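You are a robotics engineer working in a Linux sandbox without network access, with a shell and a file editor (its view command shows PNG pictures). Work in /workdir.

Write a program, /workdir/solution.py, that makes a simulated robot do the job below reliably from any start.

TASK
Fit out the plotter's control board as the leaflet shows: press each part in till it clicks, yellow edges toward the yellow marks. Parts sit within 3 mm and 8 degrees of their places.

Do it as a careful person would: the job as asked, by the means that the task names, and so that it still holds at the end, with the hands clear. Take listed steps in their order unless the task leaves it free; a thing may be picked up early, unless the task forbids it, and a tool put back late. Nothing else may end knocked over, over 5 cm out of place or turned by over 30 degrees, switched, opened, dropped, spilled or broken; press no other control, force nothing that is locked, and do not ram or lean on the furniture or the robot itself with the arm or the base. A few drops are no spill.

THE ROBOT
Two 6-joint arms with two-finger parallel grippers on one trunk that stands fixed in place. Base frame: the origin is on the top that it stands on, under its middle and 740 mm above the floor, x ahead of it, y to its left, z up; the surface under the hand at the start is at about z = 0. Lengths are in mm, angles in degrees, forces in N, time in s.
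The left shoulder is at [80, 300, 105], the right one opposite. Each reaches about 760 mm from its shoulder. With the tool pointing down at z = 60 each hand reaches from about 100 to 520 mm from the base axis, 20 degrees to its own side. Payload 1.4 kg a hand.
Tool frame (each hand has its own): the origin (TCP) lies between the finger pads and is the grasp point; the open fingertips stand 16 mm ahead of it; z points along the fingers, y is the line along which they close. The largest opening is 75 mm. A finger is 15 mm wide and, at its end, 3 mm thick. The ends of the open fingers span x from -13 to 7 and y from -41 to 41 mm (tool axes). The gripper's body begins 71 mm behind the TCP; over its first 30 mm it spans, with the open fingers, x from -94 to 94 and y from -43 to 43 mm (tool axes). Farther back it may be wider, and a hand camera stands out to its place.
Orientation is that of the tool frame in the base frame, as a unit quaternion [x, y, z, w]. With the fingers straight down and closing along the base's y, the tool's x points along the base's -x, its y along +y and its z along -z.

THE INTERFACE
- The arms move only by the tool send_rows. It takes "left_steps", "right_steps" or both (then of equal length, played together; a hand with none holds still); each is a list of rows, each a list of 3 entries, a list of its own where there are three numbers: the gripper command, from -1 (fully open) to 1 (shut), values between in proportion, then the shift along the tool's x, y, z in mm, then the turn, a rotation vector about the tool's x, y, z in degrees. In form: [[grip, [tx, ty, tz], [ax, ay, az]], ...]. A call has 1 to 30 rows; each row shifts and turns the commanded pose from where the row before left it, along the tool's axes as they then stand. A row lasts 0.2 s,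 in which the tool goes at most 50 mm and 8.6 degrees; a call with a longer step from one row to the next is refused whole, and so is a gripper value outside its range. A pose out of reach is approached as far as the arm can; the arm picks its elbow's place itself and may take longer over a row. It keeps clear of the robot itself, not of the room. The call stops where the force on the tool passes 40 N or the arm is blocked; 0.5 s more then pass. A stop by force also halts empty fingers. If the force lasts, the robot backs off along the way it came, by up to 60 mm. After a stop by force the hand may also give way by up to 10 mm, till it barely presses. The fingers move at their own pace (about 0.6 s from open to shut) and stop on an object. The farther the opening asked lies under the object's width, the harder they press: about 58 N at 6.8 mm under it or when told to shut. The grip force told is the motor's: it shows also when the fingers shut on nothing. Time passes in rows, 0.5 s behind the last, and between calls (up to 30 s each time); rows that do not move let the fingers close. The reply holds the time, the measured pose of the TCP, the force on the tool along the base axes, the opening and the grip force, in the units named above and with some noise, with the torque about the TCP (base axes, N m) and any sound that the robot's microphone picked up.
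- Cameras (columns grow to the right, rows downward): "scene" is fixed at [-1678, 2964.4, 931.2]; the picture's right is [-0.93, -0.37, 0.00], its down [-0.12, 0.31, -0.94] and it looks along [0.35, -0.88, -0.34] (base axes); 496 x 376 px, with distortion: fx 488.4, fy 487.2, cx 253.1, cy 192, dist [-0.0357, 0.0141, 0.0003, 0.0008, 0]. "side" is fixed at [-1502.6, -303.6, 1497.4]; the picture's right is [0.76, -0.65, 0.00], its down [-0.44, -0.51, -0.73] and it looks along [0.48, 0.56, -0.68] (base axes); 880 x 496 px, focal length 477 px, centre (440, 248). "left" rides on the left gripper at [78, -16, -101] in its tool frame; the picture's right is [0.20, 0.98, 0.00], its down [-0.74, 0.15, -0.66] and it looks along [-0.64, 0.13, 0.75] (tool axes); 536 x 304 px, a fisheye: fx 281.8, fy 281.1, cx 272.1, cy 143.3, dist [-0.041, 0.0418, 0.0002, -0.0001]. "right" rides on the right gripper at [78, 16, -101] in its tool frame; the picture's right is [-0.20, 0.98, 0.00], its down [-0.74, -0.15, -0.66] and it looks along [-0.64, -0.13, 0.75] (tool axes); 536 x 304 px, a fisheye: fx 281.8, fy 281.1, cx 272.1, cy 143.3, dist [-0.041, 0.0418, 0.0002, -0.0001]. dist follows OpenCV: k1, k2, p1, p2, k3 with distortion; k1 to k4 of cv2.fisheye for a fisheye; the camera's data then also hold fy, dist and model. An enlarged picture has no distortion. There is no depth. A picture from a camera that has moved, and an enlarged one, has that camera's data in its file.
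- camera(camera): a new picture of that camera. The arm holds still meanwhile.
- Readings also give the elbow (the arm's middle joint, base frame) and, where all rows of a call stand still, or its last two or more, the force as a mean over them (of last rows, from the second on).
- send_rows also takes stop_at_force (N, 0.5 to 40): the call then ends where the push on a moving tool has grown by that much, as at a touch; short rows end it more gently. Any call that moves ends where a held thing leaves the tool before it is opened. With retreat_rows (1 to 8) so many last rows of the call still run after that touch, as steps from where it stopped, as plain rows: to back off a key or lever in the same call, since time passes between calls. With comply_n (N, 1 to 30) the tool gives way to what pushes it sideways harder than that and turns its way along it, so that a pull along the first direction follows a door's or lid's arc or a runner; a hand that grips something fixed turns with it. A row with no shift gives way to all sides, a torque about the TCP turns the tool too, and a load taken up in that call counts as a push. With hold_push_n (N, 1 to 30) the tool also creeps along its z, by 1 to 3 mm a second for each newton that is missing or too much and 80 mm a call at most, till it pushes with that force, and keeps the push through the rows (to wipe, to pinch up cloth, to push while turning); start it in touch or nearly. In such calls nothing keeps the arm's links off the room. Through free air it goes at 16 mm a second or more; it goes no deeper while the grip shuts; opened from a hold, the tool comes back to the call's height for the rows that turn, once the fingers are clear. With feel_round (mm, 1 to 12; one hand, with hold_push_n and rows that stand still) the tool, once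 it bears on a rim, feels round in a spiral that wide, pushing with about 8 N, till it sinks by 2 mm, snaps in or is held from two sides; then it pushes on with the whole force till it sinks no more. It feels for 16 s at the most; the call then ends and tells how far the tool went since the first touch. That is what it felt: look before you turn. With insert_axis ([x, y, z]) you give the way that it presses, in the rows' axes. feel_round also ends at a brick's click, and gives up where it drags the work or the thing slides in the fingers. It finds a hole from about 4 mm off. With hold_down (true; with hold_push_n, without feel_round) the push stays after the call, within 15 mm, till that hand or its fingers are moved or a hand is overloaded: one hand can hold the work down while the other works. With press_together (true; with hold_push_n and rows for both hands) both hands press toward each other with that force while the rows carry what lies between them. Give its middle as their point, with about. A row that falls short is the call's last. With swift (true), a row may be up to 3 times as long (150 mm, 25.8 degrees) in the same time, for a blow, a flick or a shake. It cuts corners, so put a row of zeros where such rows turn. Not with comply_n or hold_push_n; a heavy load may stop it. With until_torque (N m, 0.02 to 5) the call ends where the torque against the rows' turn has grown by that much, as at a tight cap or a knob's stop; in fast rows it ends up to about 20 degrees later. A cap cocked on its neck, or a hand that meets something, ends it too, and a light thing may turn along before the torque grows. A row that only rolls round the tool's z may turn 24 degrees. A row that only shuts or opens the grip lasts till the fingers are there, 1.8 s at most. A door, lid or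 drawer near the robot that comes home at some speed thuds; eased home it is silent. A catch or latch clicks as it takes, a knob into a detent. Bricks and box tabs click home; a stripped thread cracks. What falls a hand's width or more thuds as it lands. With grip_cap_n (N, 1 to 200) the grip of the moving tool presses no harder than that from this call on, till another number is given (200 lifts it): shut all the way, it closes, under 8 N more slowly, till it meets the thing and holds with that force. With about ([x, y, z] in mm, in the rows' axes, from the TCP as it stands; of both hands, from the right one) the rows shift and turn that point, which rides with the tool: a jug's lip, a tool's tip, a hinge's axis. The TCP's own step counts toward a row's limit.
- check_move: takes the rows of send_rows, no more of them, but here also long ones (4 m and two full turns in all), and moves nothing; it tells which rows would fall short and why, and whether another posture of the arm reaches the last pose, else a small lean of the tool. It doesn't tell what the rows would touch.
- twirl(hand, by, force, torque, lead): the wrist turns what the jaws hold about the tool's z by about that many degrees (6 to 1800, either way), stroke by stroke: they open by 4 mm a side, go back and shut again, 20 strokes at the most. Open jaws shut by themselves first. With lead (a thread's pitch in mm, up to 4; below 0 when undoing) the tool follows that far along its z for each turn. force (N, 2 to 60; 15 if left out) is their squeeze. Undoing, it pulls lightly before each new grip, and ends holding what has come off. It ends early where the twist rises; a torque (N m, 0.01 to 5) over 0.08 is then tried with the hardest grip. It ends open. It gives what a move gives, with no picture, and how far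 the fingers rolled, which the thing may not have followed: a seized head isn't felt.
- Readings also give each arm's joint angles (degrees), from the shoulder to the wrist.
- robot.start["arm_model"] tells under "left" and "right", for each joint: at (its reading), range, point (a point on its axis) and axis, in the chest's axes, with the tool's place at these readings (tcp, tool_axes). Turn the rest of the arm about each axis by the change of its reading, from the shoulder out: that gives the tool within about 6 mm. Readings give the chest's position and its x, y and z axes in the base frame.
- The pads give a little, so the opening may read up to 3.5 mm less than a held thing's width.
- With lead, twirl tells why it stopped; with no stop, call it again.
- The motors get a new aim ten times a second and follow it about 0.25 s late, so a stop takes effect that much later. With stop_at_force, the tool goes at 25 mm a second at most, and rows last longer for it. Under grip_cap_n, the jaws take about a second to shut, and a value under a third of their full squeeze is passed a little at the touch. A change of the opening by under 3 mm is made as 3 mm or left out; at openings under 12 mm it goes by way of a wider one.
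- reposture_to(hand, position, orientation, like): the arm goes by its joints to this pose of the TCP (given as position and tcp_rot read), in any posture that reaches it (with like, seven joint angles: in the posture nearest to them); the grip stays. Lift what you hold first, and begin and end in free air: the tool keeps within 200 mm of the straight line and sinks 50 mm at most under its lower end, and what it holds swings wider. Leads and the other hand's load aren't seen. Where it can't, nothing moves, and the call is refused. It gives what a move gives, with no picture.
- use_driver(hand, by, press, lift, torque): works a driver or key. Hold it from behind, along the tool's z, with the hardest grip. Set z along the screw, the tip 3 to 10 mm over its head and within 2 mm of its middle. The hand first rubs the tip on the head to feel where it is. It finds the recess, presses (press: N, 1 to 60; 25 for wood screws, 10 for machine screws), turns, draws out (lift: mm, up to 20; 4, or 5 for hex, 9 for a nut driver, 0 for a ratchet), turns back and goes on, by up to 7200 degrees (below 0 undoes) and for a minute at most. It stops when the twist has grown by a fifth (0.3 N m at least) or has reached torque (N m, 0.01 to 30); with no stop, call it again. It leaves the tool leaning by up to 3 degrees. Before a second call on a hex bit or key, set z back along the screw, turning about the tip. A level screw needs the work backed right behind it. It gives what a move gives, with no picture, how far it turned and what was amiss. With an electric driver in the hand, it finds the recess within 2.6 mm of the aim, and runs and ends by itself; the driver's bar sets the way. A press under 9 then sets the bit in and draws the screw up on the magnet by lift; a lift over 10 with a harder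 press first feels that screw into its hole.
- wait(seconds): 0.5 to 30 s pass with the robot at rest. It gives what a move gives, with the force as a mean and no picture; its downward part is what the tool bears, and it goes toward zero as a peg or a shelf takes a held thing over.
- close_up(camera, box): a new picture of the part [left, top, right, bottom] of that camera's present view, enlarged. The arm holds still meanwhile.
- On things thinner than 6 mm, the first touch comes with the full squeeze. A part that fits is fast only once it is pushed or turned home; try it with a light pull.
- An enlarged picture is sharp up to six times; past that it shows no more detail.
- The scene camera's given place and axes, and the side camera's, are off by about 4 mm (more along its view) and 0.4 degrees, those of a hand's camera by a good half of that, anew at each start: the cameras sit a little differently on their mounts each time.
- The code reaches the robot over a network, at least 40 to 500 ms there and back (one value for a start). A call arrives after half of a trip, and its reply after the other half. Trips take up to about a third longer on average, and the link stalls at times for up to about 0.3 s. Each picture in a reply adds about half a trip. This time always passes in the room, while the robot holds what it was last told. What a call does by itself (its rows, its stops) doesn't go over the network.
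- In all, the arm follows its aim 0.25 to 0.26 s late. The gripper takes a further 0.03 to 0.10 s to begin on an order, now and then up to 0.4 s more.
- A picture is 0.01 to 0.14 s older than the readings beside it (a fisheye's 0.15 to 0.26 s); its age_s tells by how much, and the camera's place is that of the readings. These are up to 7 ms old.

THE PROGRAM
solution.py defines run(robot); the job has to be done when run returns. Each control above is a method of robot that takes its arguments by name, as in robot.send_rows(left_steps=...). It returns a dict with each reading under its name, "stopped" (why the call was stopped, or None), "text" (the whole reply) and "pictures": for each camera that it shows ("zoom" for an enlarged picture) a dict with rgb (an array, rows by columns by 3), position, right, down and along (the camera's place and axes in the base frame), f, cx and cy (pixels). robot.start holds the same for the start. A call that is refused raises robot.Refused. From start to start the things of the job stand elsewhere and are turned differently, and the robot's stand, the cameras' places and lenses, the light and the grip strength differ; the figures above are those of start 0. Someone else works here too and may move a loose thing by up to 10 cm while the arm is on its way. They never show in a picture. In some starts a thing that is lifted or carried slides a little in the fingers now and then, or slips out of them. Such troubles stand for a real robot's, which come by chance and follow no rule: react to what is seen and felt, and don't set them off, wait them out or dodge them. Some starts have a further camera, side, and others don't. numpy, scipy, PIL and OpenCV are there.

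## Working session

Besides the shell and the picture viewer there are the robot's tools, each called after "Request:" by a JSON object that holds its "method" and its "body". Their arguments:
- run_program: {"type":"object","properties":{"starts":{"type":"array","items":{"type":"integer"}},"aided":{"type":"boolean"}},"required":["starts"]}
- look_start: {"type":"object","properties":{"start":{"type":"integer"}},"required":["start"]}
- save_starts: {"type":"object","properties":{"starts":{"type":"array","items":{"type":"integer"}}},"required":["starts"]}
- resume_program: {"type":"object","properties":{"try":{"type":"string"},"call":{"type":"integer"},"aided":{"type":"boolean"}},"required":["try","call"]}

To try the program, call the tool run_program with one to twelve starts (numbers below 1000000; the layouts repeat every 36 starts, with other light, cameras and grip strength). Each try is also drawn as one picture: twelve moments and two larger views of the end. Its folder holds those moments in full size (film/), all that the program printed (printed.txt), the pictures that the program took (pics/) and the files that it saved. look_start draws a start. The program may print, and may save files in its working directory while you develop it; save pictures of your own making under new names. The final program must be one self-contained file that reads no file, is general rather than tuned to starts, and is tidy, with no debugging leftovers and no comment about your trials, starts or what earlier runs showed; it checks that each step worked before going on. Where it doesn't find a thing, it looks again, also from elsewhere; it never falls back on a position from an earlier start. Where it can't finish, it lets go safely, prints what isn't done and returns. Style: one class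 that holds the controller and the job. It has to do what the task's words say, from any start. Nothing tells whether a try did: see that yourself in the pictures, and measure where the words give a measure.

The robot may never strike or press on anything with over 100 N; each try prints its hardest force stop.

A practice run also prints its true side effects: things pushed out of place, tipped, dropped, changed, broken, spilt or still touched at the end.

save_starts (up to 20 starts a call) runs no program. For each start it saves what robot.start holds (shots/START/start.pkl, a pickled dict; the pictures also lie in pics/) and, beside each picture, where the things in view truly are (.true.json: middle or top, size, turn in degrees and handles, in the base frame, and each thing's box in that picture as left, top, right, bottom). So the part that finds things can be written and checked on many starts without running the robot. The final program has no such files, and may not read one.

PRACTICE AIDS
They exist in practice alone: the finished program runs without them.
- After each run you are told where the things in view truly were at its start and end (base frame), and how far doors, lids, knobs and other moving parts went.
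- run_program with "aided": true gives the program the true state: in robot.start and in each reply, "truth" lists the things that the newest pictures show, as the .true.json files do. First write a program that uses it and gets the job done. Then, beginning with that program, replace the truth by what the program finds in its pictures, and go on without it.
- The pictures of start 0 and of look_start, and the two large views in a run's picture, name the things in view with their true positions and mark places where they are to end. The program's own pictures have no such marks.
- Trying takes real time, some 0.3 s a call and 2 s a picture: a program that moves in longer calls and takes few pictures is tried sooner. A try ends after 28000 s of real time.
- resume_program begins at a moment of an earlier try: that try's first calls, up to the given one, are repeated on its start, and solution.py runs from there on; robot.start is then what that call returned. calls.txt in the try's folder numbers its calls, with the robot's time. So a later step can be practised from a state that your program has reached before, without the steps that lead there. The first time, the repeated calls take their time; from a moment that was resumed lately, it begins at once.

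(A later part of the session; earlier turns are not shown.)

Request:
{"method": "run_program", "body": {"starts": [145,146,147,149,152,154,161,163,168,171,177,178], "aided": false}}

```text
start 145: the program ran to its end; ended at 4118 s after 1606 calls; force stops 0; side effects: none; picture: runs/050_start145/film.png
truly, at the start (base frame, mm): controller module middle [377.0, -157.0, 20.0], turned 37.0 degrees; display module middle [581.0, -356.0, 8.0], turned -18.0 degrees; stepper driver module middle [335.0, 318.0, 13.0], turned 119.0 degrees; stepper driver module middle [453.0, -13.0, 13.0], turned 110.0 degrees; purple fuse middle [464.0, 87.0, 2.0], turned -132.0 degrees; relay middle [164.0, -177.0, 8.0], turned -11.0 degrees; motor plug middle [453.0, -233.0, 7.0], turned 147.0 degrees; motor plug middle [434.0, -309.0, 7.0], turned -78.0 degrees; motor plug middle [485.0, -485.0, 7.0], turned -6.0 degrees; power plug middle [329.0, -244.0, 11.0], turned 88.0 degrees; menu knob middle [480.0, -129.0, 9.0], turned 80.0 degrees; parts holder middle [315.0, -390.0, 8.0], turned -90.0 degrees; parts holder middle [315.0, 150.0, 8.0], turned -90.0 degrees; leaflet middle [647.0, -30.0, 133.0], turned -93.0 degrees
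truly, at the end (base frame, mm): controller module middle [283.0, -54.0, 30.0], turned -90.0 degrees; display module middle [285.0, -132.0, 29.0], turned -90.0 degrees; stepper driver module middle [331.0, -40.0, 33.0], turned -90.0 degrees; stepper driver module middle [331.0, -85.0, 33.0], turned -90.0 degrees; stepper driver module middle [331.0, -130.0, 33.0], turned -90.0 degrees; purple fuse middle [331.0, -170.0, 30.0], turned 90.0 degrees; relay middle [331.0, -210.0, 36.0], turned -90.0 degrees; motor plug middle [377.0, -40.0, 31.0], turned -90.0 degrees; motor plug middle [377.0, -130.0, 31.0], turned -90.0 degrees; motor plug middle [377.0, -85.0, 31.0], turned -90.0 degrees; power plug middle [377.0, -186.0, 31.0], turned -90.0 degrees; menu knob middle [283.0, -200.0, 35.0], turned 17.0 degrees; parts holder middle [315.0, -390.0, 8.0], turned -90.0 degrees; parts holder middle [315.0, 150.0, 8.0], turned -90.0 degrees

start 146: the program ran to its end; ended at 8345 s after 1806 calls; force stops 0; side effects: none; picture: runs/050_start146/film.png
truly, at the start (base frame, mm): controller module middle [156.0, -64.0, 9.0], turned 172.0 degrees; display module middle [455.0, -63.0, 8.0], turned 164.0 degrees; stepper driver module middle [301.0, -53.0, 23.0], turned 70.0 degrees; stepper driver module middle [314.0, 342.0, 13.0], turned -81.0 degrees; purple fuse middle [430.0, 100.0, 2.0], turned -128.0 degrees; relay middle [229.0, -254.0, 15.0], turned 82.0 degrees; motor plug middle [314.0, -8.0, 21.0], turned 119.0 degrees; motor plug middle [432.0, -257.0, 7.0], turned 29.0 degrees; motor plug middle [432.0, -355.0, 7.0], turned 60.0 degrees; power plug middle [369.0, -248.0, 6.0], turned 58.0 degrees; menu knob middle [346.0, -443.0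, 9.0], turned -78.0 degrees; parts holder middle [315.0, 200.0, 8.0], turned -90.0 degrees; parts holder middle [231.0, -336.0, 8.0], turned -98.0 degrees; leaflet middle [642.0, -92.0, 133.0], turned -93.0 degrees
truly, at the end (base frame, mm): controller module middle [283.0, -4.0, 30.0], turned -90.0 degrees; display module middle [285.0, -82.0, 29.0], turned -90.0 degrees; stepper driver module middle [331.0, -35.0, 33.0], turned -90.0 degrees; stepper driver module middle [331.0, -80.0, 33.0], turned -90.0 degrees; stepper driver module middle [331.0, 10.0, 33.0], turned -90.0 degrees; purple fuse middle [331.0, -120.0, 30.0], turned -90.0 degrees; relay middle [331.0, -160.0, 36.0], turned -90.0 degrees; motor plug middle [377.0, -80.0, 31.0], turned -90.0 degrees; motor plug middle [377.0, -35.0, 31.0], turned -91.0 degrees; motor plug middle [377.0, 10.0, 31.0], turned -90.0 degrees; power plug middle [377.0, -136.0, 31.0], turned -91.0 degrees; menu knob middle [283.0, -150.0, 35.0], turned 175.0 degrees; parts holder middle [231.0, -336.0, 8.0], turned -98.0 degrees; parts holder middle [315.0, 200.0, 8.0], turned -90.0 degrees

start 147: the program ran to its end; ended at 3611 s after 1412 calls; force stops 2, the hardest at 40 N; side effects: none; picture: runs/050_start147/film.png
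truly, at the start (base frame, mm): controller module middle [293.0, 189.0, 9.0], turned 95.0 degrees; display module middle [349.0, -134.0, 8.0], turned -106.0 degrees; stepper driver module middle [344.0, 160.0, 11.0], turned 89.0 degrees; stepper driver module middle [230.0, 181.0, 13.0], turned -49.0 degrees; stepper driver module middle [437.0, 378.0, 13.0], turned 147.0 degrees; relay middle [398.0, -153.0, 8.0], turned 11.0 degrees; motor plug middle [413.0, -331.0, 7.0], turned 6.0 degrees; motor plug middle [307.0, -62.0, 21.0], turned 27.0 degrees; motor plug middle [462.0, -158.0, 7.0], turned 176.0 degrees; power plug middle [445.0, 37.0, 6.0], turned -70.0 degrees; menu knob middle [462.0, 129.0, 9.0], turned 111.0 degrees; parts holder middle [315.0, 300.0, 8.0], turned -90.0 degrees; parts holder middle [315.0, -240.0, 8.0], turned -90.0 degrees; leaflet middle [638.0, 63.0, 133.0], turned -95.0 degrees
truly, at the end (base frame, mm): controller module middle [283.0, 96.0, 30.0], turned -90.0 degrees; display module middle [285.0, 18.0, 29.0], turned -90.0 degrees; stepper driver module middle [331.0, 20.0, 33.0], turned -90.0 degrees; purple fuse middle [331.0, -20.0, 30.0], turned -90.0 degrees; relay middle [331.0, -60.0, 36.0], turned -90.0 degrees; motor plug middle [377.0, 110.0, 31.0], turned -90.0 degrees; motor plug middle [377.0, 65.0, 31.0], turned -90.0 degrees; power plug middle [377.0, -36.0, 31.0], turned -91.0 degrees; menu knob middle [283.0, -50.0, 35.0], turned 59.0 degrees; parts holder middle [315.0, 300.0, 8.0], turned -90.0 degrees; parts holder middle [315.0, -240.0, 8.0], turned -90.0 degrees

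start 149: the program ran to its end; ended at 5365 s after 1990 calls; force stops 0; side effects: none; picture: runs/050_start149/film.png
truly, at the start (base frame, mm): controller module middle [395.0, 66.0, 19.0], turned 166.0 degrees; display module middle [188.0, -157.0, 8.0], turned 156.0 degrees; stepper driver module middle [454.0, -83.0, 13.0], turned 42.0 degrees; stepper driver module middle [488.0, -67.0, 13.0], turned -80.0 degrees; purple fuse middle [487.0, -93.0, 2.0], turned 160.0 degrees; relay middle [426.0, -236.0, 8.0], turned -165.0 degrees; motor plug middle [348.0, -316.0, 7.0], turned -133.0 degrees; motor plug middle [353.0, -168.0, 21.0], turned -120.0 degrees; motor plug middle [310.0, -592.0, 7.0], turned 154.0 degrees; power plug middle [496.0, -265.0, 6.0], turned 42.0 degrees; menu knob middle [491.0, -413.0, 9.0], turned 157.0 degrees; parts holder middle [315.0, -440.0, 8.0], turned -90.0 degrees; parts holder middle [377.0, 128.0, 8.0], turned -61.0 degrees; leaflet middle [638.0, -139.0, 133.0], turned -85.0 degrees
truly, at the end (base frame, mm): display module middle [285.0, -182.0, 29.0], turned -90.0 degrees; stepper driver module middle [331.0, -135.0, 33.0], turned -90.0 degrees; stepper driver module middle [331.0, -90.0, 33.0], turned -90.0 degrees; stepper driver module middle [331.0, -180.0, 33.0], turned -89.0 degrees; purple fuse middle [331.0, -220.0, 30.0], turned -90.0 degrees; relay middle [331.0, -260.0, 36.0], turned -90.0 degrees; motor plug middle [377.0, -180.0, 31.0], turned -90.0 degrees; motor plug middle [377.0, -135.0, 31.0], turned -90.0 degrees; motor plug middle [377.0, -90.0, 31.0], turned -91.0 degrees; power plug middle [377.0, -236.0, 31.0], turned -90.0 degrees; menu knob middle [283.0,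 -250.0, 35.0], turned 104.0 degrees; parts holder middle [315.0, -440.0, 8.0], turned -90.0 degrees; parts holder middle [361.0, 106.0, 8.0], turned -71.0 degrees

start 152: the program ran to its end; ended at 6366 s after 1583 calls; force stops 1, the hardest at 40 N; side effects: none; picture: runs/050_start152/film.png
truly, at the start (base frame, mm): controller module middle [399.0, 101.0, 9.0], turned 105.0 degrees; display module middle [454.0, -125.0, 8.0], turned -50.0 degrees; stepper driver module middle [419.0, -43.0, 13.0], turned 76.0 degrees; stepper driver module middle [415.0, 229.0, 13.0], turned -40.0 degrees; stepper driver module middle [334.0, 441.0, 13.0], turned 123.0 degrees; purple fuse middle [373.0, 178.0, 2.0], turned -13.0 degrees; relay middle [386.0, -164.0, 8.0], turned 19.0 degrees; motor plug middle [346.0, 42.0, 21.0], turned 27.0 degrees; motor plug middle [398.0, -262.0, 7.0], turned 114.0 degrees; motor plug middle [307.0, 69.0, 21.0], turned -85.0 degrees; power plug middle [356.0, -87.0, 11.0], turned 68.0 degrees; menu knob middle [230.0, -366.0, 9.0], turned 15.0 degrees; parts holder middle [265.0, 300.0, 8.0], turned -90.0 degrees; parts holder middle [265.0, -240.0, 8.0], turned -90.0 degrees; leaflet middle [611.0, 98.0, 133.0], turned -91.0 degrees
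truly, at the end (base frame, mm): controller module middle [233.0, 96.0, 30.0], turned -90.0 degrees; display module middle [235.0, 18.0, 29.0], turned -90.0 degrees; stepper driver module middle [281.0, 110.0, 33.0], turned -90.0 degrees; stepper driver module middle [281.0, 20.0, 33.0], turned -90.0 degrees; stepper driver module middle [281.0, 65.0, 33.0], turned -90.0 degrees; purple fuse middle [281.0, -20.0, 30.0], turned -90.0 degrees; relay middle [281.0, -60.0, 36.0], turned -90.0 degrees; motor plug middle [327.0, 110.0, 31.0], turned -90.0 degrees; motor plug middle [327.0, 65.0, 31.0], turned -90.0 degrees; motor plug middle [327.0, 20.0, 31.0], turned -90.0 degrees; power plug middle [327.0, -36.0, 31.0], turned -91.0 degrees; menu knob middle [233.0, -50.0, 35.0], turned 58.0 degrees; parts holder middle [265.0, 300.0, 8.0], turned -90.0 degrees; parts holder middle [265.0, -240.0, 8.0], turned -90.0 degrees

start 154: the program ran to its end; ended at 7275 s after 1899 calls; force stops 2, the hardest at 40 N; side effects: none; picture: runs/050_start154/film.png
truly, at the start (base frame, mm): controller module middle [404.0, 102.0, 20.0], turned 176.0 degrees; stepper driver module middle [382.0, 281.0, 13.0], turned 146.0 degrees; stepper driver module middle [266.0, 170.0, 10.0], turned 121.0 degrees; stepper driver module middle [302.0, 420.0, 7.0], turned 53.0 degrees; purple fuse middle [405.0, 203.0, 2.0], turned 36.0 degrees; relay middle [321.0, -278.0, 24.0], turned 88.0 degrees; motor plug middle [490.0, -354.0, 7.0], turned 145.0 degrees; motor plug middle [454.0, -88.0, 7.0], turned 149.0 degrees; power plug middle [453.0, -241.0, 6.0], turned 87.0 degrees; menu knob middle [460.0, -7.0, 9.0], turned -61.0 degrees; parts holder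 middle [311.0, -218.0, 8.0], turned -102.0 degrees; parts holder middle [233.0, 332.0, 8.0], turned -108.0 degrees; leaflet middle [613.0, 122.0, 133.0], turned -83.0 degrees
truly, at the end (base frame, mm): controller module middle [283.0, 96.0, 30.0], turned -90.0 degrees; display module middle [285.0, 18.0, 29.0], turned -90.0 degrees; stepper driver module middle [331.0, 65.0, 33.0], turned -90.0 degrees; stepper driver module middle [331.0, 110.0, 33.0], turned -90.0 degrees; stepper driver module middle [331.0, 20.0, 33.0], turned -90.0 degrees; purple fuse middle [331.0, -20.0, 30.0], turned -90.0 degrees; relay middle [331.0, -60.0, 36.0], turned -89.0 degrees; motor plug middle [377.0, 20.0, 31.0], turned -90.0 degrees; motor plug middle [377.0, 65.0, 31.0], turned -90.0 degrees; motor plug middle [377.0, 110.0, 31.0], turned -90.0 degrees; power plug middle [377.0, -36.0, 31.0], turned -91.0 degrees; menu knob middle [283.0, -50.0, 35.0], turned -41.0 degrees; parts holder middle [233.0, 332.0, 8.0], turned -108.0 degrees; parts holder middle [311.0, -218.0, 8.0], turned -102.0 degrees

start 161: the program ran to its end; ended at 6786 s after 1936 calls; force stops 2, the hardest at 40 N; side effects: none; picture: runs/050_start161/film.png
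truly, at the start (base frame, mm): controller module middle [451.0, -43.0, 9.0], turned -20.0 degrees; display module middle [249.0, 68.0, 19.0], turned -117.0 degrees; stepper driver module middle [437.0, 208.0, 13.0], turned 59.0 degrees; stepper driver module middle [311.0, 394.0, 13.0], turned -7.0 degrees; purple fuse middle [374.0, 250.0, 7.0], turned -136.0 degrees; relay middle [467.0, -128.0, 8.0], turned -144.0 degrees; motor plug middle [304.0, 47.0, 21.0], turned -98.0 degrees; motor plug middle [393.0, -59.0, 21.0], turned -39.0 degrees; motor plug middle [462.0, -197.0, 7.0], turned 65.0 degrees; power plug middle [342.0, -98.0, 21.0], turned -47.0 degrees; parts holder middle [315.0, 250.0, 8.0], turned -90.0 degrees; parts holder middle [315.0, -290.0, 8.0], turned -90.0 degrees; leaflet middle [639.0, -115.0, 133.0], turned -85.0 degrees
truly, at the end (base frame, mm): controller module middle [283.0, 46.0, 30.0], turned -90.0 degrees; display module middle [285.0, -32.0, 29.0], turned -90.0 degrees; stepper driver module middle [331.0, -30.0, 33.0], turned -90.0 degrees; stepper driver module middle [331.0, 15.0, 33.0], turned -90.0 degrees; stepper driver module middle [331.0, 60.0, 33.0], turned -90.0 degrees; purple fuse middle [331.0, -70.0, 30.0], turned -90.0 degrees; relay middle [331.0, -110.0, 36.0], turned -90.0 degrees; motor plug middle [377.0, -30.0, 31.0], turned -90.0 degrees; motor plug middle [377.0, 60.0, 31.0], turned -90.0 degrees; motor plug middle [377.0, 15.0, 31.0], turned -91.0 degrees; power plug middle [377.0, -86.0, 31.0], turned -91.0 degrees; menu knob middle [283.0, -100.0, 35.0], turned 154.0 degrees; parts holder middle [315.0, -290.0, 8.0], turned -90.0 degrees; parts holder middle [315.0, 250.0, 8.0], turned -90.0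 degrees

start 163: the program ran to its end; ended at 9433 s after 2100 calls; force stops 1, the hardest at 40 N; side effects: none; picture: runs/050_start163/film.png
truly, at the start (base frame, mm): controller module middle [414.0, 277.0, 9.0], turned 147.0 degrees; display module middle [296.0, -58.0, 15.0], turned -103.0 degrees; stepper driver module middle [444.0, 352.0, 13.0], turned -28.0 degrees; stepper driver module middle [273.0, 238.0, 23.0], turned 133.0 degrees; stepper driver module middle [224.0, 204.0, 23.0], turned 48.0 degrees; motor plug middle [313.0, -276.0, 7.0], turned -3.0 degrees; menu knob middle [310.0, 13.0, 9.0], turned -178.0 degrees; leaflet middle [581.0, 247.0, 133.0], turned -88.0 degrees; parts holder middle [265.0, 450.0, 8.0], turned -90.0 degrees; parts holder middle [302.0, -115.0, 8.0], turned -90.0 degrees
truly, at the end (base frame, mm): controller module middle [233.0, 246.0, 30.0], turned -90.0 degrees; display module middle [235.0, 168.0, 29.0], turned -90.0 degrees; stepper driver module middle [281.0, 215.0, 33.0], turned -90.0 degrees; stepper driver module middle [281.0, 170.0, 33.0], turned -89.0 degrees; stepper driver module middle [281.0, 260.0, 33.0], turned -90.0 degrees; purple fuse middle [281.0, 130.0, 30.0], turned 90.0 degrees; relay middle [281.0, 90.0, 36.0], turned -91.0 degrees; motor plug middle [327.0, 260.0, 31.0], turned -90.0 degrees; motor plug middle [327.0, 215.0, 31.0], turned -90.0 degrees; motor plug middle [327.0, 170.0, 31.0], turned -90.0 degrees; power plug middle [327.0, 114.0, 31.0], turned -90.0 degrees; menu knob middle [233.0, 100.0, 35.0], turned -171.0 degrees; parts holder middle [265.0, 450.0, 8.0], turned -90.0 degrees; parts holder middle [302.0, -115.0, 8.0], turned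 -90.0 degrees

start 168: the program ran to its end; ended at 3470 s after 1504 calls; force stops 1, the hardest at 40 N; side effects: none; picture: runs/050_start168/film.png
truly, at the start (base frame, mm): controller module middle [471.0, 304.0, 9.0], turned -61.0 degrees; display module middle [435.0, -397.0, 8.0], turned 32.0 degrees; stepper driver module middle [336.0, 407.0, 7.0], turned -84.0 degrees; stepper driver module middle [203.0, 136.0, 13.0], turned -17.0 degrees; stepper driver module middle [158.0, 225.0, 13.0], turned 136.0 degrees; purple fuse middle [98.0, 161.0, 2.0], turned -64.0 degrees; relay middle [436.0, -221.0, 8.0], turned 78.0 degrees; motor plug middle [231.0, -45.0, 9.0], turned -126.0 degrees; motor plug middle [489.0, -114.0, 7.0], turned -37.0 degrees; motor plug middle [377.0, -61.0, 21.0], turned 35.0 degrees; power plug middle [401.0, -199.0, 7.0], turned 19.0 degrees; menu knob middle [133.0, -178.0, 9.0], turned -72.0 degrees; parts holder middle [315.0, 300.0, 8.0], turned -90.0 degrees; parts holder middle [314.0, -243.0, 8.0], turned -90.0 degrees; leaflet middle [642.0, -1.0, 133.0], turned -91.0 degrees
truly, at the end (base frame, mm): controller module middle [283.0, 96.0, 30.0], turned -90.0 degrees; display module middle [285.0, 18.0, 29.0], turned -91.0 degrees; stepper driver module middle [331.0, 65.0, 33.0], turned -90.0 degrees; stepper driver module middle [331.0, 110.0, 33.0], turned -90.0 degrees; stepper driver module middle [331.0, 20.0, 33.0], turned -90.0 degrees; purple fuse middle [331.0, -20.0, 30.0], turned -90.0 degrees; relay middle [331.0, -60.0, 36.0], turned -91.0 degrees; motor plug middle [377.0, 65.0, 31.0], turned -90.0 degrees; motor plug middle [377.0, 20.0, 31.0], turned -90.0 degrees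; motor plug middle [377.0, 110.0, 31.0], turned -90.0 degrees; power plug middle [377.0, -36.0, 31.0], turned -91.0 degrees; menu knob middle [283.0, -50.0, 35.0], turned -124.0 degrees; parts holder middle [315.0, 300.0, 8.0], turned -90.0 degrees; parts holder middle [314.0, -243.0, 8.0], turned -90.0 degrees

start 171: the program ran to its end; ended at 5642 s after 1431 calls; force stops 0; side effects: none; picture: runs/050_start171/film.png
truly, at the start (base frame, mm): controller module middle [235.0, 288.0, 9.0], turned -119.0 degrees; display module middle [447.0, -1.0, 8.0], turned -177.0 degrees; stepper driver module middle [244.0, 190.0, 13.0], turned -78.0 degrees; stepper driver module middle [455.0, 279.0, 12.0], turned -84.0 degrees; stepper driver module middle [357.0, 36.0, 23.0], turned -126.0 degrees; relay middle [470.0, -328.0, 8.0], turned 55.0 degrees; motor plug middle [307.0, -396.0, 7.0], turned 43.0 degrees; motor plug middle [221.0, -197.0, 7.0], turned -128.0 degrees; motor plug middle [421.0, -44.0, 8.0], turned 135.0 degrees; power plug middle [460.0, -112.0, 6.0], turned -54.0 degrees; menu knob middle [275.0, -167.0, 9.0], turned -124.0 degrees; parts holder middle [401.0, 238.0, 8.0], turned -83.0 degrees; parts holder middle [345.0, -294.0, 8.0], turned -93.0 degrees; leaflet middle [628.0, 87.0, 133.0], turned -80.0 degrees
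truly, at the end (base frame, mm): controller module middle [283.0, 46.0, 30.0], turned -90.0 degrees; display module middle [285.0, -32.0, 29.0], turned -90.0 degrees; stepper driver module middle [331.0, 60.0, 33.0], turned -90.0 degrees; stepper driver module middle [331.0, -30.0, 33.0], turned -90.0 degrees; purple fuse middle [331.0, -70.0, 30.0], turned -90.0 degrees; relay middle [331.0, -110.0, 36.0], turned -90.0 degrees; power plug middle [377.0, -86.0, 31.0], turned -90.0 degrees; menu knob middle [283.0, -100.0, 35.0], turned 76.0 degrees; parts holder middle [345.0, -294.0, 8.0], turned -93.0 degrees; parts holder middle [401.0, 238.0, 8.0], turned -83.0 degrees

start 177: the program ran to its end; ended at 4225 s after 1627 calls; force stops 1, the hardest at 40 N; side effects: none; picture: runs/050_start177/film.png
truly, at the start (base frame, mm): controller module middle [476.0, 182.0, 9.0], turned -71.0 degrees; stepper driver module middle [208.0, 347.0, 13.0], turned 97.0 degrees; stepper driver module middle [414.0, 423.0, 13.0], turned -152.0 degrees; stepper driver module middle [466.0, 321.0, 13.0], turned -80.0 degrees; relay middle [326.0, -91.0, 16.0], turned 178.0 degrees; motor plug middle [486.0, 4.0, 7.0], turned -172.0 degrees; motor plug middle [451.0, 99.0, 7.0], turned 59.0 degrees; power plug middle [363.0, 211.0, 21.0], turned -30.0 degrees; menu knob middle [404.0, 61.0, 9.0], turned 53.0 degrees; leaflet middle [630.0, 209.0, 133.0], turned -87.0 degrees; parts holder middle [203.0, 485.0, 8.0], turned -113.0 degrees; parts holder middle [315.0, -40.0, 8.0], turned -90.0 degrees
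truly, at the end (base frame, mm): display module middle [285.0, 218.0, 29.0], turned -90.0 degrees; stepper driver module middle [331.0, 220.0, 33.0], turned -90.0 degrees; stepper driver module middle [331.0, 310.0, 33.0], turned -90.0 degrees; stepper driver module middle [331.0, 265.0, 33.0], turned -90.0 degrees; purple fuse middle [331.0, 180.0, 30.0], turned -90.0 degrees; relay middle [331.0, 140.0, 36.0], turned -90.0 degrees; motor plug middle [377.0, 220.0, 31.0], turned -90.0 degrees; power plug middle [377.0, 164.0, 31.0], turned -90.0 degrees; menu knob middle [283.0, 150.0, 35.0], turned 77.0 degrees; parts holder middle [203.0, 485.0, 8.0], turned -113.0 degrees; parts holder middle [315.0, -40.0, 8.0], turned -90.0 degrees

start 178: the program ran to its end; ended at 6327 s after 1456 calls; force stops 0; side effects: none; picture: runs/050_start178/film.png
truly, at the start (base frame, mm): controller module middle [236.0, 201.0, 9.0], turned -84.0 degrees; display module middle [132.0, -167.0, 8.0], turned -37.0 degrees; stepper driver module middle [380.0, 162.0, 11.0], turned 79.0 degrees; stepper driver module middle [467.0, 216.0, 13.0], turned -100.0 degrees; stepper driver module middle [358.0, 79.0, 23.0], turned -72.0 degrees; purple fuse middle [406.0, 200.0, 2.0], turned -31.0 degrees; relay middle [202.0, -382.0, 8.0], turned 7.0 degrees; motor plug middle [321.0, -152.0, 7.0], turned -102.0 degrees; power plug middle [472.0, -244.0, 6.0], turned 63.0 degrees; menu knob middle [561.0, -256.0, 9.0], turned -38.0 degrees; parts holder middle [315.0, 300.0, 8.0], turned -90.0 degrees; parts holder middle [292.0, -288.0, 8.0], turned -106.0 degrees; leaflet middle [659.0, 77.0, 133.0], turned -89.0 degrees
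truly, at the end (base frame, mm): controller module middle [283.0, 96.0, 30.0], turned -90.0 degrees; display module middle [285.0, 18.0, 29.0], turned -90.0 degrees; stepper driver module middle [331.0, 20.0, 33.0], turned -90.0 degrees; stepper driver module middle [331.0, 65.0, 33.0], turned -90.0 degrees; stepper driver module middle [331.0, 110.0, 33.0], turned -90.0 degrees; purple fuse middle [331.0, -20.0, 30.0], turned -90.0 degrees; relay middle [331.0, -60.0, 36.0], turned -90.0 degrees; motor plug middle [377.0, 65.0, 31.0], turned -90.0 degrees; motor plug middle [377.0, 110.0, 31.0], turned -90.0 degrees; motor plug middle [377.0, 20.0, 31.0], turned -90.0 degrees; power plug middle [377.0, -36.0, 31.0], turned -90.0 degrees; menu knob middle [283.0, -50.0, 35.0], turned 61.0 degrees; parts holder middle [292.0, -288.0, 8.0], turned -106.0 degrees; parts holder middle [315.0, 300.0, 8.0], turned -90.0 degrees
```

```bash
cd /workdir; for d in runs/050_start*; do echo "== $d: $(grep -c SETBACK $d/log.txt) setbacks; $(grep -c 'left the fingers' $d/log.txt) left; $(grep DONE $d/log.txt | tail -1 | cut -c1-200) $(grep -h 'END cpu' $d/log.txt | cut -d']' -f2) snaps $(grep -c 'heard: snap' $d/log.txt) thud $(grep -c 'heard.*thud' $d/log.txt)"; tail -n 3 $d/printed.txt | cut -c1-200; done; cat runs/050_start*/log.txt | grep -o "heard: .*" | sort | uniq -c; cat runs/049_start*/log.txt | grep -o "heard: .*" | sort | uniq -c; cat runs/050_start*/log.txt | grep SETBACK | sed 's/^[^]]*] *//' | sort | uniq -c | sort -rn | cut -c1-190
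```

```text
== runs/050_start145: 7 setbacks; 0 left; [4118 c1606 v290] DONE [0, 1, 2, 3, 4, 5, 6, 7, 8, 9, 10, 11]  END cpu 139 real 3373 mem 258 snaps 12 thud 0
== runs/050_start146: 3 setbacks; 0 left; [8345 c1806 v280] DONE [0, 1, 2, 3, 4, 5, 6, 7, 8, 9, 10, 11]  END cpu 172 real 5896 mem 260 snaps 12 thud 0
== runs/050_start147: 2 setbacks; 0 left; [3611 c1412 v270] DONE [0, 1, 2, 3, 4, 5, 6, 7, 8, 9, 10, 11]  END cpu 141 real 2884 mem 345 snaps 12 thud 0
== runs/050_start149: 15 setbacks; 0 left; [5365 c1990 v361] DONE [0, 1, 2, 3, 4, 5, 6, 7, 8, 9, 10, 11]  END cpu 188 real 4001 mem 349 snaps 13 thud 0
== runs/050_start152: 3 setbacks; 0 left; [6366 c1583 v276] DONE [0, 1, 2, 3, 4, 5, 6, 7, 8, 9, 10, 11]  END cpu 134 real 4243 mem 254 snaps 12 thud 0
== runs/050_start154: 7 setbacks; 0 left; [7275 c1899 v316] DONE [0, 1, 2, 3, 4, 5, 6, 7, 8, 9, 10, 11]  END cpu 171 real 5136 mem 272 snaps 12 thud 0
== runs/050_start161: 3 setbacks; 0 left; [6786 c1936 v323] DONE [0, 1, 2, 3, 4, 5, 6, 7, 8, 9, 10, 11]  END cpu 172 real 4635 mem 263 snaps 12 thud 0
== runs/050_start163: 5 setbacks; 0 left; [9433 c2100 v363] DONE [0, 1, 2, 3, 4, 5, 6, 7, 8, 9, 10, 11]  END cpu 250 real 7346 mem 346 snaps 12 thud 0
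== runs/050_start168: 7 setbacks; 0 left; [3470 c1504 v278] DONE [0, 1, 2, 3, 4, 5, 6, 7, 8, 9, 10, 11]  END cpu 129 real 2792 mem 352 snaps 12 thud 0
== runs/050_start171: 2 setbacks; 0 left; [5642 c1431 v264] DONE [0, 1, 2, 3, 4, 5, 6, 7, 8, 9, 10, 11]  END cpu 129 real 4258 mem 262 snaps 12 thud 0
== runs/050_start177: 5 setbacks; 0 left; [4224 c1627 v280] DONE [0, 1, 2, 3, 4, 5, 6, 7, 8, 9, 10, 11]  END cpu 147 real 3388 mem 272 snaps 12 thud 0
== runs/050_start178: 3 setbacks; 0 left; [6327 c1456 v249] DONE [0, 1, 2, 3, 4, 5, 6, 7, 8, 9, 10, 11]  END cpu 121 real 4691 mem 252 snaps 12 thud 0
      1 heard: pop
    145 heard: snap
    144 heard: snap
      1 heard: thud | stopped in row 16 (left hand): the held thing left the tool
      1 heard: thud | stopped in row 27 (left hand): the held thing left the tool
     11 SETBACK Setback('the fingers did not shut on the part') ['advance', 'deliver', 'pass_on', 'hand_over', 'hand_over', 'clasp', 'clasp']
     10 SETBACK Setback('the motor plug does not yield') ['advance', 'ease']
      7 SETBACK Setback('the part is not where it was') ['advance', 'fetch', 'take', 'take', 'track', 'track']
      7 SETBACK Setback('the fingers did not shut on the part') ['advance', 'fetch', 'take', 'take', 'clasp', 'clasp']
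      6 SETBACK Setback('the fingers do not get down beside the part') ['advance', 'ease']
      5 SETBACK Setback('there is no room for the fingers') ['advance', 'fetch', 'take', 'take', 'unnest', 'pokes', 'pokes']
      4 SETBACK Setback('the part is not where it was') ['advance', 'ease', 'sight_jam', 'sight_jam']
      3 SETBACK Setback('the power plug does not yield') ['advance', 'ease']
      2 SETBACK Setback('the controller does not yield') ['advance', 'ease']
      1 SETBACK Setback('there is no free way for the arm') ['advance', 'fetch', 'take', 'take', 'unnest', 'descend', 'travel', 'route']
      1 SETBACK Setback('there is no free way for the arm') ['advance', 'fetch', 'take', 'take', 'park', 'travel', 'route']
      1 SETBACK Setback('there is no free way for the arm') ['advance', 'deliver', 'pass_on', 'hand_over', 'hand_over', 'travel', 'route']
      1 SETBACK Setback('there is no free way for the arm') ['advance', 'deliver', 'insert', 'insert', 'confirm', 'confirm', 'face', 'park', 'travel', 'route']
      1 SETBACK Setback('the stepper does not yield') ['advance', 'ease']
      1 SETBACK Setback('the pose is out of reach') ['advance', 'deliver', 'pass_on', 'hand_over', 'hand_over', 'travel']
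      1 SETBACK Setback('the part is not where it was') ['advance', 'deliver', 'pass_on', 'hand_over', 'hand_over', 'track', 'track']
```

```bash
cd /workdir; grep -n "SETBACK\|heard\|STEP\|shove\|take " runs/050_start149/log.txt | cut -c1-200 | awk 'NR<=90' | grep -v "STEP" | cut -d: -f2- | head -70
```

```text
[2365 c426 v79]   SETBACK Setback('the motor plug does not yield') ['advance', 'ease']
[2579 c456 v81]   SETBACK Setback('the motor plug does not yield') ['advance', 'ease']
[3449 c596 v98]   take left controller [396  73  20] up[0. 0. 1.] low 10.4 y2.5 | - w 44.5 cost 40 down -0.95
[3477 c617 v100]   SETBACK Setback('there is no room for the fingers') ['advance', 'fetch', 'take', 'take', 'unnest', 'pokes', 'pokes']
[3482 c620 v102]   take left controller [393  71  20] up[-0. -0.  1.] low 11.1 y2.5 | - w 44.5 cost 43 down -0.97
[3505 c637 v104]   SETBACK Setback('there is no room for the fingers') ['advance', 'fetch', 'take', 'take', 'unnest', 'pokes', 'pokes']
[3532 c648 v109]   take left controller [396  72  20] up[-0.  0.  1.] low 10.7 y2.5 | - w 44.5 cost 40 down -0.96
[3557 c664 v111]   SETBACK Setback('the fingers did not shut on the part') ['advance', 'fetch', 'take', 'take', 'clasp', 'clasp']
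[3560 c667 v113]   take left controller [396  71  21] up[-0. -0.  1.] low 11.5 y2.5 | - w 44.5 cost 41 down -0.97
[3582 c684 v115]   SETBACK Setback('there is no room for the fingers') ['advance', 'fetch', 'take', 'take', 'unnest', 'pokes', 'pokes']
[3585 c687 v117]   shove 1 controller [395  71  20] up[-0. -0.  1.] low 10.5 y2.5 | -
[3633 c717 v123]   take left controller [369  46  20] up[0. 0. 1.] low 9.9 y2.5 | - w 44.5 cost 39 down -0.96
[3656 c734 v125]   SETBACK Setback('there is no free way for the arm') ['advance', 'fetch', 'take', 'take', 'unnest', 'descend', 'travel', 'route']
[3660 c737 v127]   take right controller [370  47  20] up[-0. -0.  1.] low 10.5 y2.5 | - w 11.9 cost 37 down -0.96
[3687 c756 v129]   SETBACK Setback('the fingers did not shut on the part') ['advance', 'fetch', 'take', 'take', 'clasp', 'clasp']
[3691 c759 v131]   take left controller [370  46  19] up[-0. -0.  1.] low 9.5 y2.5 | - w 44.5 cost 47 down -0.97
[3723 c780 v133]   SETBACK Setback('there is no room for the fingers') ['advance', 'fetch', 'take', 'take', 'unnest', 'pokes', 'pokes']
[3747 c793 v139]   take left controller [369  47  20] up[-0.  0.  1.] low 10.3 y2.5 | - w 44.5 cost 40 down -0.97
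[3770 c812 v141]   SETBACK Setback('there is no room for the fingers') ['advance', 'fetch', 'take', 'take', 'unnest', 'pokes', 'pokes']
[3775 c816 v143]   shove 2 controller [369  47  19] up[-0.  0.  1.] low 9.6 y2.5 | -
[3823 c848 v146]   take right controller [370  47  18] up[0.1 0.  1. ] low 7.2 y2.5 | - w 18.8 cost 85 down -0.91
[4019 c953 v164]   >> heard: snap
[4026 c959 v165]   take right display [ 191 -155    8] up[0. 0. 1.] low -0.4 y2.5 | - w 20.2 cost 20 down -1.00
[4068 c991 v173]   >> heard: snap
[4080 c1000 v174]   take right stepper [135  -6  14] up[-0. -0. -1.] low 1.8 y2.3 | - w 20.5 cost 49 down -0.96
[4156 c1060 v189]   >> heard: snap
[4162 c1066 v190]   take left stepper [457 -77  11] up[-0.  0. -1.] low -1.6 y2.1 | - w 15.4 cost 50 down -0.85
[4259 c1140 v205]   >> heard: snap
[4266 c1145 v205]   SETBACK Setback('there is no free way for the arm') ['advance', 'deliver', 'insert', 'insert', 'confirm', 'confirm', 'face', 'park', 'travel', 'route']
[4266 c1145 v205]   take right stepper [ 335 -132   33] up[ 0. -0.  1.] low 20.3 y2.5 | - w 12.1 cost 12 down -0.97
[4266 c1145 v205]   SETBACK Setback('there is no free way for the arm') ['advance', 'fetch', 'take', 'take', 'park', 'travel', 'route']
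[4266 c1145 v205]   take right stepper [ 335 -132   33] up[ 0. -0.  1.] low 20.3 y2.5 | - w 12.1 cost 12 down -0.97
[4293 c1164 v207]   >> heard: pop
[4340 c1205 v215]   >> heard: snap
[4346 c1211 v216]   take right stepper [490 -59  12] up[-0.  0. -1.] low -0.8 y1.9 | - w 15.4 cost 105 down -0.87
[4368 c1227 v218]   SETBACK Setback('the fingers did not shut on the part') ['advance', 'fetch', 'take', 'take', 'clasp', 'clasp']
[4382 c1233 v220]   take right stepper [492 -59  11] up[-0.  0. -1.] low -1.7 y2.5 | - w 15.4 cost 106 down -0.87
[4494 c1319 v235]   >> heard: snap
[4501 c1325 v236]   take right fuse [492 -87   3] up[ 0. -1.  0.] low 0.4 y1.0 | - w 18.7 cost 46 down -0.96
[4560 c1360 v241]   take left fuse [262  46   3] up[ 0. -1.  0.] low 0.5 y1.0 | - w 18.2 cost 87 down -1.00
```

```bash
cd /workdir; sed -n 200,309p src/p_parts.py; cat src/m_arm.py
```

```text
                    self.track(taker, part, .7, .4)
            self.glide(taker, part.T @ way.tool @ shift(0, 0, -14), 5, 1)
            before = self.tool(giver)
            self.glide(taker, part.T @ way.tool, 5, .5)
            part.T = self.tool(giver) @ inv(before) @ part.T
            self.clasp(taker, part, way)
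        except Setback:
            self.back_off(taker, part)
            raise
        self.set_width(giver, width + 9)
        self.back_off(giver, part)
        self.check_hold(part)
        self.inspect(taker, part)

    def back_off(self, hand, part):
        """Draws an empty hand back from a part in the other one."""
        distance = APPROACH - norm(self.tool(hand)[:3, 3] - middle(part))
        if distance > 0:
            self.glide(hand, self.tool(hand) @ shift(0, 0, -distance))
        self.park(hand)

    def let_go(self, part):
        """Opens the fingers just enough and draws them up from a part that stands by itself."""
        hand, part.T = part.hand, self.tool(part.hand) @ part.held
        self.anchor(hand)
        self.set_width(hand, part.width + 6.5)
        part.hand, part.weight = None, belief(part.T, 2, 4).weight
        self.lift(hand, headroom(part.shape, part.T))

    def resting_places(self, part, count):
        """Poses in which a part would lie by itself on the bare bench top, with room round it."""
        places = carry(self.board, self.random.uniform((-330, -175, 2 - BOARD_TOP), (330, 135, 2 - BOARD_TOP), (600, 3)))
        places = places[gap(places + 4 * Z, np.r_[self.things(part), self.furniture()]) > 45][:count]
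        rests = resting_poses(part.kind)
        return shift(places) @ turn(2, self.random.uniform(0, 360, len(places))) @ rests[np.arange(len(places)) % len(rests)]

    def set_aside(self, part):
        """Lays the held part on the bench top: so that it lies steadily, or else as it hangs from the fingers."""
        hand, goals, way = part.hand, self.resting_places(part, 200), one_way(inv(part.held), part.width + .8)
        hanging = shift(goals[:, :3, 3]) @ turn(2, self.random.uniform(0, 360, len(goals))) @ turn(0, 180) @ part.held
        hanging[:, 2, 3] += 2 - np.minimum(lowest(part.shape, hanging), (hanging @ way.tool[0])[:, 2, 3] - TIP)
        cost = self.placing(hand, part, way, np.r_[goals, hanging])[:, 0] + np.repeat([0, 60], len(goals))
        if not np.isfinite(cost.min(initial=np.inf)):
            raise Setback('there is no place to lay the part')
        self.park(OTHER[hand])
        self.descend(hand, shift(-Z) @ np.r_[goals, hanging][np.argmin(cost + self.random.uniform(0, 3, len(cost)))] @ way.tool[0], 1)
        self.let_go(part)
        part.sure = False

    def pass_on(self, part, onward, costs):
        """Hands the part over with the best grasp for which both arms can meet. Tells whether there was one."""
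        order = np.argsort(costs + 2 * self.setbacks * self.random.gumbel(size=len(costs)))
        for k in order[:min(12, np.isfinite(costs).sum())]:
            joints = self.meeting(part.hand, part, some(onward, k))
            if joints is not None:
                self.hand_over(part, some(onward, k), joints)
                return True
        return False

    def best_push(self, part, dragging):
        """The hand, its pose and its path to bring a part to more open ground, or at least to none that is worse."""
        T, solids, count = self.grounded(part), self.things(part), 3000
        corners, ways = carry(T, part.shape.corners), turn(2, self.random.uniform(0, 360, count))[:, :3, 0]
        moves, centre = ways * self.random.uniform(20, 60, (count, 1)), carry(T, part.shape.centre)
        starts = centre + ways * (((corners - centre) @ ways.T).min(0) - self.random.uniform(7, 12, count))[:, None]
        starts[:, 2] = corners[:, 2].min() + self.random.uniform(0, .4, count) * (np.ptp(corners[:, 2]) - 4)
        if dragging:
            starts[:] = *centre[:2], corners[:, 2].max() + 4
        swept = corners + np.linspace(0, 1, 6)[1:, None, None, None] * moves[:, None] + 2 * Z
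        ends, around = np.r_[[centre], centre + moves], near(np.r_[solids, self.furniture()], centre, 130)
        out = np.hypot(ends[:, 0] - 60, np.abs(ends[:, 1]) - 300)
        cramp = (np.maximum(np.abs(out - 300) - 100, 0) + np.maximum(100 - ends[:, 0], 0) - gap(ends + 4 * Z, around).clip(0, 45)) / 2
        cost = cramp[1:] + 20 * (gap(swept, around).min((0, 2)) < 0) + self.random.gumbel(size=count)
        order, paths = np.argsort(cost), np.linspace(0, 1, 4)[:, None, None] * (moves + 7 * ways)
        for batch in np.array_split(order[cramp[1:][order] < cramp[0] + 4], 6):
            options, batch = [], np.tile(batch, 8000 // max(len(batch), 1))
            for hand in SIDE:
                with suppress(Setback):
                    k, tools, _ = self.pokes(hand, starts[batch], 60, solids, paths[:, batch])
                    clear = gap(carry(tools, finger_points(0)), placed(T, part.shape.solids)).min(1) > 3
                    options += [(cost[i] + (8 + 40 * dragging) * tool[2, 2], hand, tool, paths[-1, i])
                                for i, tool in zip(batch[k[clear]], tools[clear])]
            if options:
                return min(options, key=lambda option: option[0])[1:]
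        raise Setback(f'the {part.kind} is out of reach')

    def shove(self, part):
        """Moves a part that lies where it can't be taken: by turns pushed from behind, and dragged under the fingertips."""
        for hand in SIDE:
            self.park(hand)
            self.set_width(hand, 0)
        self.shoves += 1
        dragging = self.shoves % 2 == 0
        hand, tool, path = self.best_push(part, dragging)
        self.travel(hand, backward(self.arm[hand], shift(0, 0, HOVER) @ tool))
        before, part.sure = middle(part), False
        with suppress(Setback):
            self.track(hand, part, 3, 1.5)
        tool = shift(middle(part) - before) @ tool
        self.descend(hand, tool)
        part.T, part.sure = shift(path) @ part.T, False
        if dragging:
            for share in np.linspace(0, 1, 8):
                if not self.bear(hand, backward(self.arm[hand], shift(share * path - 6 * Z) @ tool), -6 * Z, 2):
                    break
            self.anchor(hand)
            self.lift(hand, HOVER)
        else:
            self.glide(hand, shift(path) @ tool, 4)
            self.glide(hand, shift(.9 * path + HOVER * Z) @ tool)
# ---------------------------------------------------------------- the controller and the job

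class Setback(Exception):
    """A step did not come off."""


NOMINAL = {hand: arm_model(hand) for hand in SIDE}
USUAL_ERRORS = np.array([0, 0, -1, 0, 0, 0, .05, .2, .35, 0, 0, -.6, 0, 0])
ERROR_SPREAD = np.array([1.5, 1.5, 2.5, 3, 3, 3.5, .05, .2, .5, 6, 5, 3, .6, .7])
DEADBAND = np.array([.2, .45, .35, .28, .35, .3])
FIXED = np.array([cuboid((-40, -35, 0), (35, 35, 900))]
                 + [cuboid((0, y - 50, 0), (110, y + 50, 150)) for y in (300, -300)]
                 + [cuboid((15, y - 105, 0), (105, y + 105, 22)) for y in (300, -300)] + [cuboid((-60, -52, 0), (45, 52, 15))])
LEAFLET_ZONE = solid([(x, y, z - BOARD_TOP) for x in (-370, 370) for y, z in ((115, -9), (225, 300), (460, 300), (460, -9))])
PARKED = np.array([5., -30, 105, 75, 90, 0])
LOOKOUT = np.array([45., -5, 105, 70, 90, 0])
CRUISE = 60.
HOVER = 45.
APPROACH = 65.
HANDOVER = 25.
TIME_LIMIT = 12500.


class Fitter:
    def __init__(self, robot):
        self.robot, self.readings, pictures = robot, robot.start, robot.start['pictures']
        self.random = np.random.default_rng(0)
        self.troubles = Setback, robot.Refused, ValueError, IndexError, cv2.error
        self.arm = {hand: arm_model(hand, USUAL_ERRORS) for hand in SIDE}
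        self.command = {hand: self.joints(hand) for hand in SIDE}
        self.sag = {hand: np.zeros(6) for hand in SIDE}
        self.unsure = set(SIDE)
        self.grip = {hand: -1. for hand in SIDE}
        self.lens = {hand: lens_of(pictures[hand]) for hand in SIDE}
        self.mount = {hand: inv(forward(NOMINAL[hand], self.joints(hand))) @ camera_pose(pictures[hand]) for hand in SIDE}
        self.gain = {hand: BENCH / bench_colour([pictures[hand]['rgb']]) for hand in SIDE}
        self.sightings, self.overviews, self.holders, self.parts, self.misses = [], [], {}, [], []
        self.clicked, self.setbacks, self.shoves, self.strokes = False, 0, 0, np.zeros((0, 4, 4))
        self.board = shift(310, 0, BOARD_TOP) @ turn(2, -90)
        self.leaflet = placed(self.board, LEAFLET_ZONE)

    # ------------------------------------------------------------ the arms

    def joints(self, hand):
        rotation = Rotation.from_quat(self.readings[hand + '_tcp_rot']).as_matrix()
        joints = backward(NOMINAL[hand], pose(rotation, self.readings[hand + '_position']))
        coarse = np.delete(self.readings[hand + '_joint angles'], 2)
        return joints if np.abs(joints - coarse).max() < 1 else coarse

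    def tool(self, hand):
        return forward(self.arm[hand], self.joints(hand))

    def width(self, hand):
        return self.readings[hand + '_width']

    def listen(self):
        heard = self.readings.get('heard', '')
        self.clicked = (self.clicked or 'snap' in heard or 'click' in heard) and 'pop' not in heard

    def anchor(self, hand):
        """Sets the command to where the arm stands, since rows are counted from it."""
        joints = self.joints(hand)
        T = forward(NOMINAL[hand], joints)
        self.command[hand] = joints
        with suppress(self.robot.Refused):
            self.readings = self.robot.reposture_to(hand=hand, position=T[:3, 3].tolist(), like=np.insert(joints, 2, 0).tolist(),
                                                    orientation=Rotation.from_matrix(T[:3, :3]).as_quat().tolist())
            self.unsure.discard(hand)

    def rows(self, hand, commands):
        tools = forward(NOMINAL[hand], np.r_[[self.command[hand]], commands])
        return {hand + '_steps': [[self.grip[hand], step[:3, 3].tolist(), twist(step).tolist()]
                                  for step in inv(tools[:-1]) @ tools[1:]]}

    def send(self, hand, stops, speed=45., **options):
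        """Plays joint commands from stop to stop, in rows no longer than speed. Tells whether they all ran."""
        commands = np.concatenate([paced(NOMINAL[hand], a, b, speed) for a, b in zip([self.command[hand], *stops], stops)])
        for part in np.split(commands, range(30, len(commands), 30)):
            rows = self.rows(hand, part)
            near_other = norm(forward(self.arm[hand], part)[:, :3, 3] - self.tool(OTHER[hand])[:3, 3]).min() < 350
            if near_other and len(part) > 4 and 'would meet' in self.robot.check_move(**rows)['text']:
                return False
            self.readings = self.robot.send_rows(**rows, **options)
            self.listen()
            self.command[hand] = part[-1]
            if self.readings['stopped'] or 'out of reach' in self.readings['text']:
                self.command[hand] = self.joints(hand)
                self.unsure.add(hand)
                return False
        return True

    def follow(self, hand, stops):
        """Goes through the given joint angles, with the command ahead by what friction and weight take."""
        stops = stops + self.sag[hand] + DEADBAND * np.clip(np.diff([self.joints(hand), *stops], axis=0) / .15, -1, 1)
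        if not self.send(hand, [*stops, stops[-1]]):
            raise Setback('the arm was stopped on its way')

    def settle(self, hand, goal, tolerance):
        """Creeps up on joint angles till the fingertips are within the tolerance."""
        stuck = np.zeros(6)
        for _ in range(5):
            before = self.joints(hand)
            error = difference(forward(self.arm[hand], goal), self.tool(hand), 10 * Z)
            if norm(error[:3]) < tolerance and norm(error[3:]) < 1.2 * tolerance:
                return
            way = np.sign(goal - before) * (np.abs(goal - before) > tolerance * np.array([.06, .06, .06, .12, .15, .3]))
            lead = np.maximum(way * (self.command[hand] - self.sag[hand] - before), .7 * DEADBAND) + stuck
            self.send(hand, [np.where(way, goal + self.sag[hand] + way * lead, self.command[hand])] * 2)
            stuck = .25 * DEADBAND * (np.abs(self.joints(hand) - before) < .02) * np.abs(way)

    def glide(self, hand, T, speed=12., tolerance=None):
        """Takes the tool along a straight line to a pose nearby."""
        start = self.tool(hand)
        step = difference(T, start)
        shares = np.linspace(0, 1, int(norm(step[:3]) / speed) + 2)[1:]
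        stops = backward(self.arm[hand], np.array([nudge(start, share * step, np.zeros(3)) for share in shares]))
        if slack(self.arm[hand], stops).min() < -1:
            raise Setback('the pose is out of reach')
        self.follow(hand, stops)
        if tolerance:
            self.settle(hand, stops[-1], tolerance)

    def lift(self, hand, rise):
        """Takes the tool straight up, as far as the arm gets."""
        poses = shift(np.outer(np.linspace(0, rise, 12), Z)) @ self.tool(hand)
        reached = np.cumprod(slack(self.arm[hand], backward(self.arm[hand], poses[1:])) > -1).sum()
        self.glide(hand, poses[reached])

    def descend(self, hand, T, tolerance=.5):
        """Goes to a place above a pose, and from there straight down to it."""
        self.travel(hand, backward(self.arm[hand], shift(0, 0, HOVER) @ T))
        self.glide(hand, shift(0, 0, 12) @ T, 12, tolerance)
        self.glide(hand, T, 5, tolerance)

    def wait(self, seconds):
        self.readings = self.robot.wait(seconds=seconds)

    def bear(self, hand, joints, force, rows=1, **options):
        """Commands the arm so that, at these joint angles, the fingertips bear on something with this force."""
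        return self.send(hand, [joints + jacobian(self.arm[hand], joints) @ force / STIFFNESS] * rows, 20, **options)

    def set_width(self, hand, width, **options):
        self.grip[hand] = float(np.clip(1 - 2 * width / OPEN, -1, 1))
        self.send(hand, [self.command[hand]], **options)

    def load(self, hand):
        return next((part for part in self.parts if part.hand == hand), None)

    def arm_solids(self, hand, joints=None):
        upper, fore, wrist, tool = links(self.arm[hand], self.joints(hand) if joints is None else joints)
        return np.r_[placed(tool, gripper_solids(hand, round(self.width(hand), 1))),
                     [placed(wrist, cuboid((-35, -45, -40), (110, 45, 45))), placed(fore, cuboid((0, -40, 0), (275, 40, 95))),
                      placed(upper, cuboid((-35, -45, 0), (35, 45, 300)))]]

    def clearance(self, hand, joints, solids, floor=0., loaded=True):
        """The least gap between the arm with its load and the solids or a level floor, for each set of joint angles."""
        points, part = np.r_[finger_points(round(self.width(hand)))[::7], body_points(hand)], self.load(hand)
        if part and loaded:
            points = np.r_[points, carry(part.held, part.shape.corners[::3])]
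        points, limbs = carry(forward(self.arm[hand], joints), points), arm_points(self.arm[hand], joints)
        return np.min([gap(points, solids).min(-1), points[..., 2].min(-1) - floor, own_room(joints) + min(3 * self.setbacks, 20),
                       gap(limbs[..., 4:, :], solids).min(-1) - 40], 0)

    def furniture(self):
        """The solids of the robot's stand, the leaflet and all that is beside or behind the bench; the board is at its middle."""
        edge = 665 if self.sightings else 425
        beyond = [cuboid((x, -2000, -900), (x + 900, 2000, 2000)) for x in (edge, -edge - 900)] + [cuboid((-900, 450, -900), (900, 2000, 2000))]
        return np.r_[FIXED, placed(self.board, np.array(beyond)), [self.leaflet]]

    def surroundings(self, hand):
        return np.r_[self.furniture(), self.arm_solids(OTHER[hand]) - (0, 0, 0, 25)]

    def route(self, hand, goal):
        """Joint angles to pass through on a free way to the goal."""
        start, solids, arm = self.joints(hand), self.surroundings(hand), self.arm[hand]
        ends = self.clearance(hand, np.array([start, goal]), solids, 55)

        def free(a, b):
            way = np.linspace(a, b, int(np.abs(b - a).max() / 2.5) + 3)
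            tcp = forward(arm, np.r_[way, [start, goal]])[:, :3, 3]
            wanted = np.minimum(15, (ends - 2 + .2 * norm(tcp[:-2, None] - tcp[-2:])).min(1))
            return (self.clearance(hand, way, solids, 55) > wanted).all()

        if free(start, goal):
            return [goal]
        trees = [[start]], [[goal]]
        for count in range(600):
            near_end, far_end = trees[count % 2], trees[1 - count % 2]
            spread = self.random.uniform(2, 10 + count / 4)
            point = (start + self.random.uniform(-.1, 1.1) * (goal - start) if count % 3 else near_end[0][0])
            point = point + spread * (self.random.normal(size=6) - (0, .7, 0, 0, 0, 0))
            if slack(arm, point) > 2:
                near_way, far_way = (min(tree, key=lambda way: norm(way[-1] - point)) for tree in (near_end, far_end))
                if free(near_way[-1], point):
                    near_end.append(near_way + [point])
                    if free(point, far_way[-1]):
                        way = (near_way + [point] + far_way[::-1])[::1 if count % 2 == 0 else -1]
                        for k in range(len(way) - 2, 0, -1):
                            if free(way[k - 1], way[k + 1]):
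                                del way[k]
                        return way[1:]
        raise Setback('there is no free way for the arm')

    def travel(self, hand, goal):
        """Moves through free air to the given joint angles, and notes how far the joints sag there."""
        if slack(self.arm[hand], goal) < -1:
            raise Setback('the pose is out of reach')
        if hand in self.unsure:
            self.anchor(hand)
        stops = [self.joints(hand), *self.route(hand, goal)]
        far = np.abs(goal - stops[0]).max() > 12
        if far:
            self.sag[hand] = np.zeros(6)
        self.follow(hand, stops[1:])
        if far:
            sag = self.command[hand] - self.joints(hand) - DEADBAND * np.clip(goal - stops[-2], -1, 1)
            self.sag[hand] = np.clip(sag - np.clip(sag, -.25, .25), -2, 2)

    def effort(self, hand, joints):
        """Roughly the seconds that it takes to go to these joint angles."""
        return np.abs(joints - self.joints(hand)).max(-1) / 35

    def parking(self, hand):
        options = PARKED - np.outer((55, 40, 25, 10, 0), np.eye(6)[0])
        return options[np.argmax(np.minimum(self.clearance(hand, options, self.furniture(), loaded=False), 30))]

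    def park(self, hand):
        """Takes a hand up and out of the other's way. Where that other hand bars the way, it goes first."""
        if np.abs(self.joints(hand) - self.parking(hand)).max() > 3:
            try:
                self.travel(hand, self.parking(hand))
            except Setback:
                self.travel(OTHER[hand], self.parking(OTHER[hand]))
                self.travel(hand, self.parking(hand))
```

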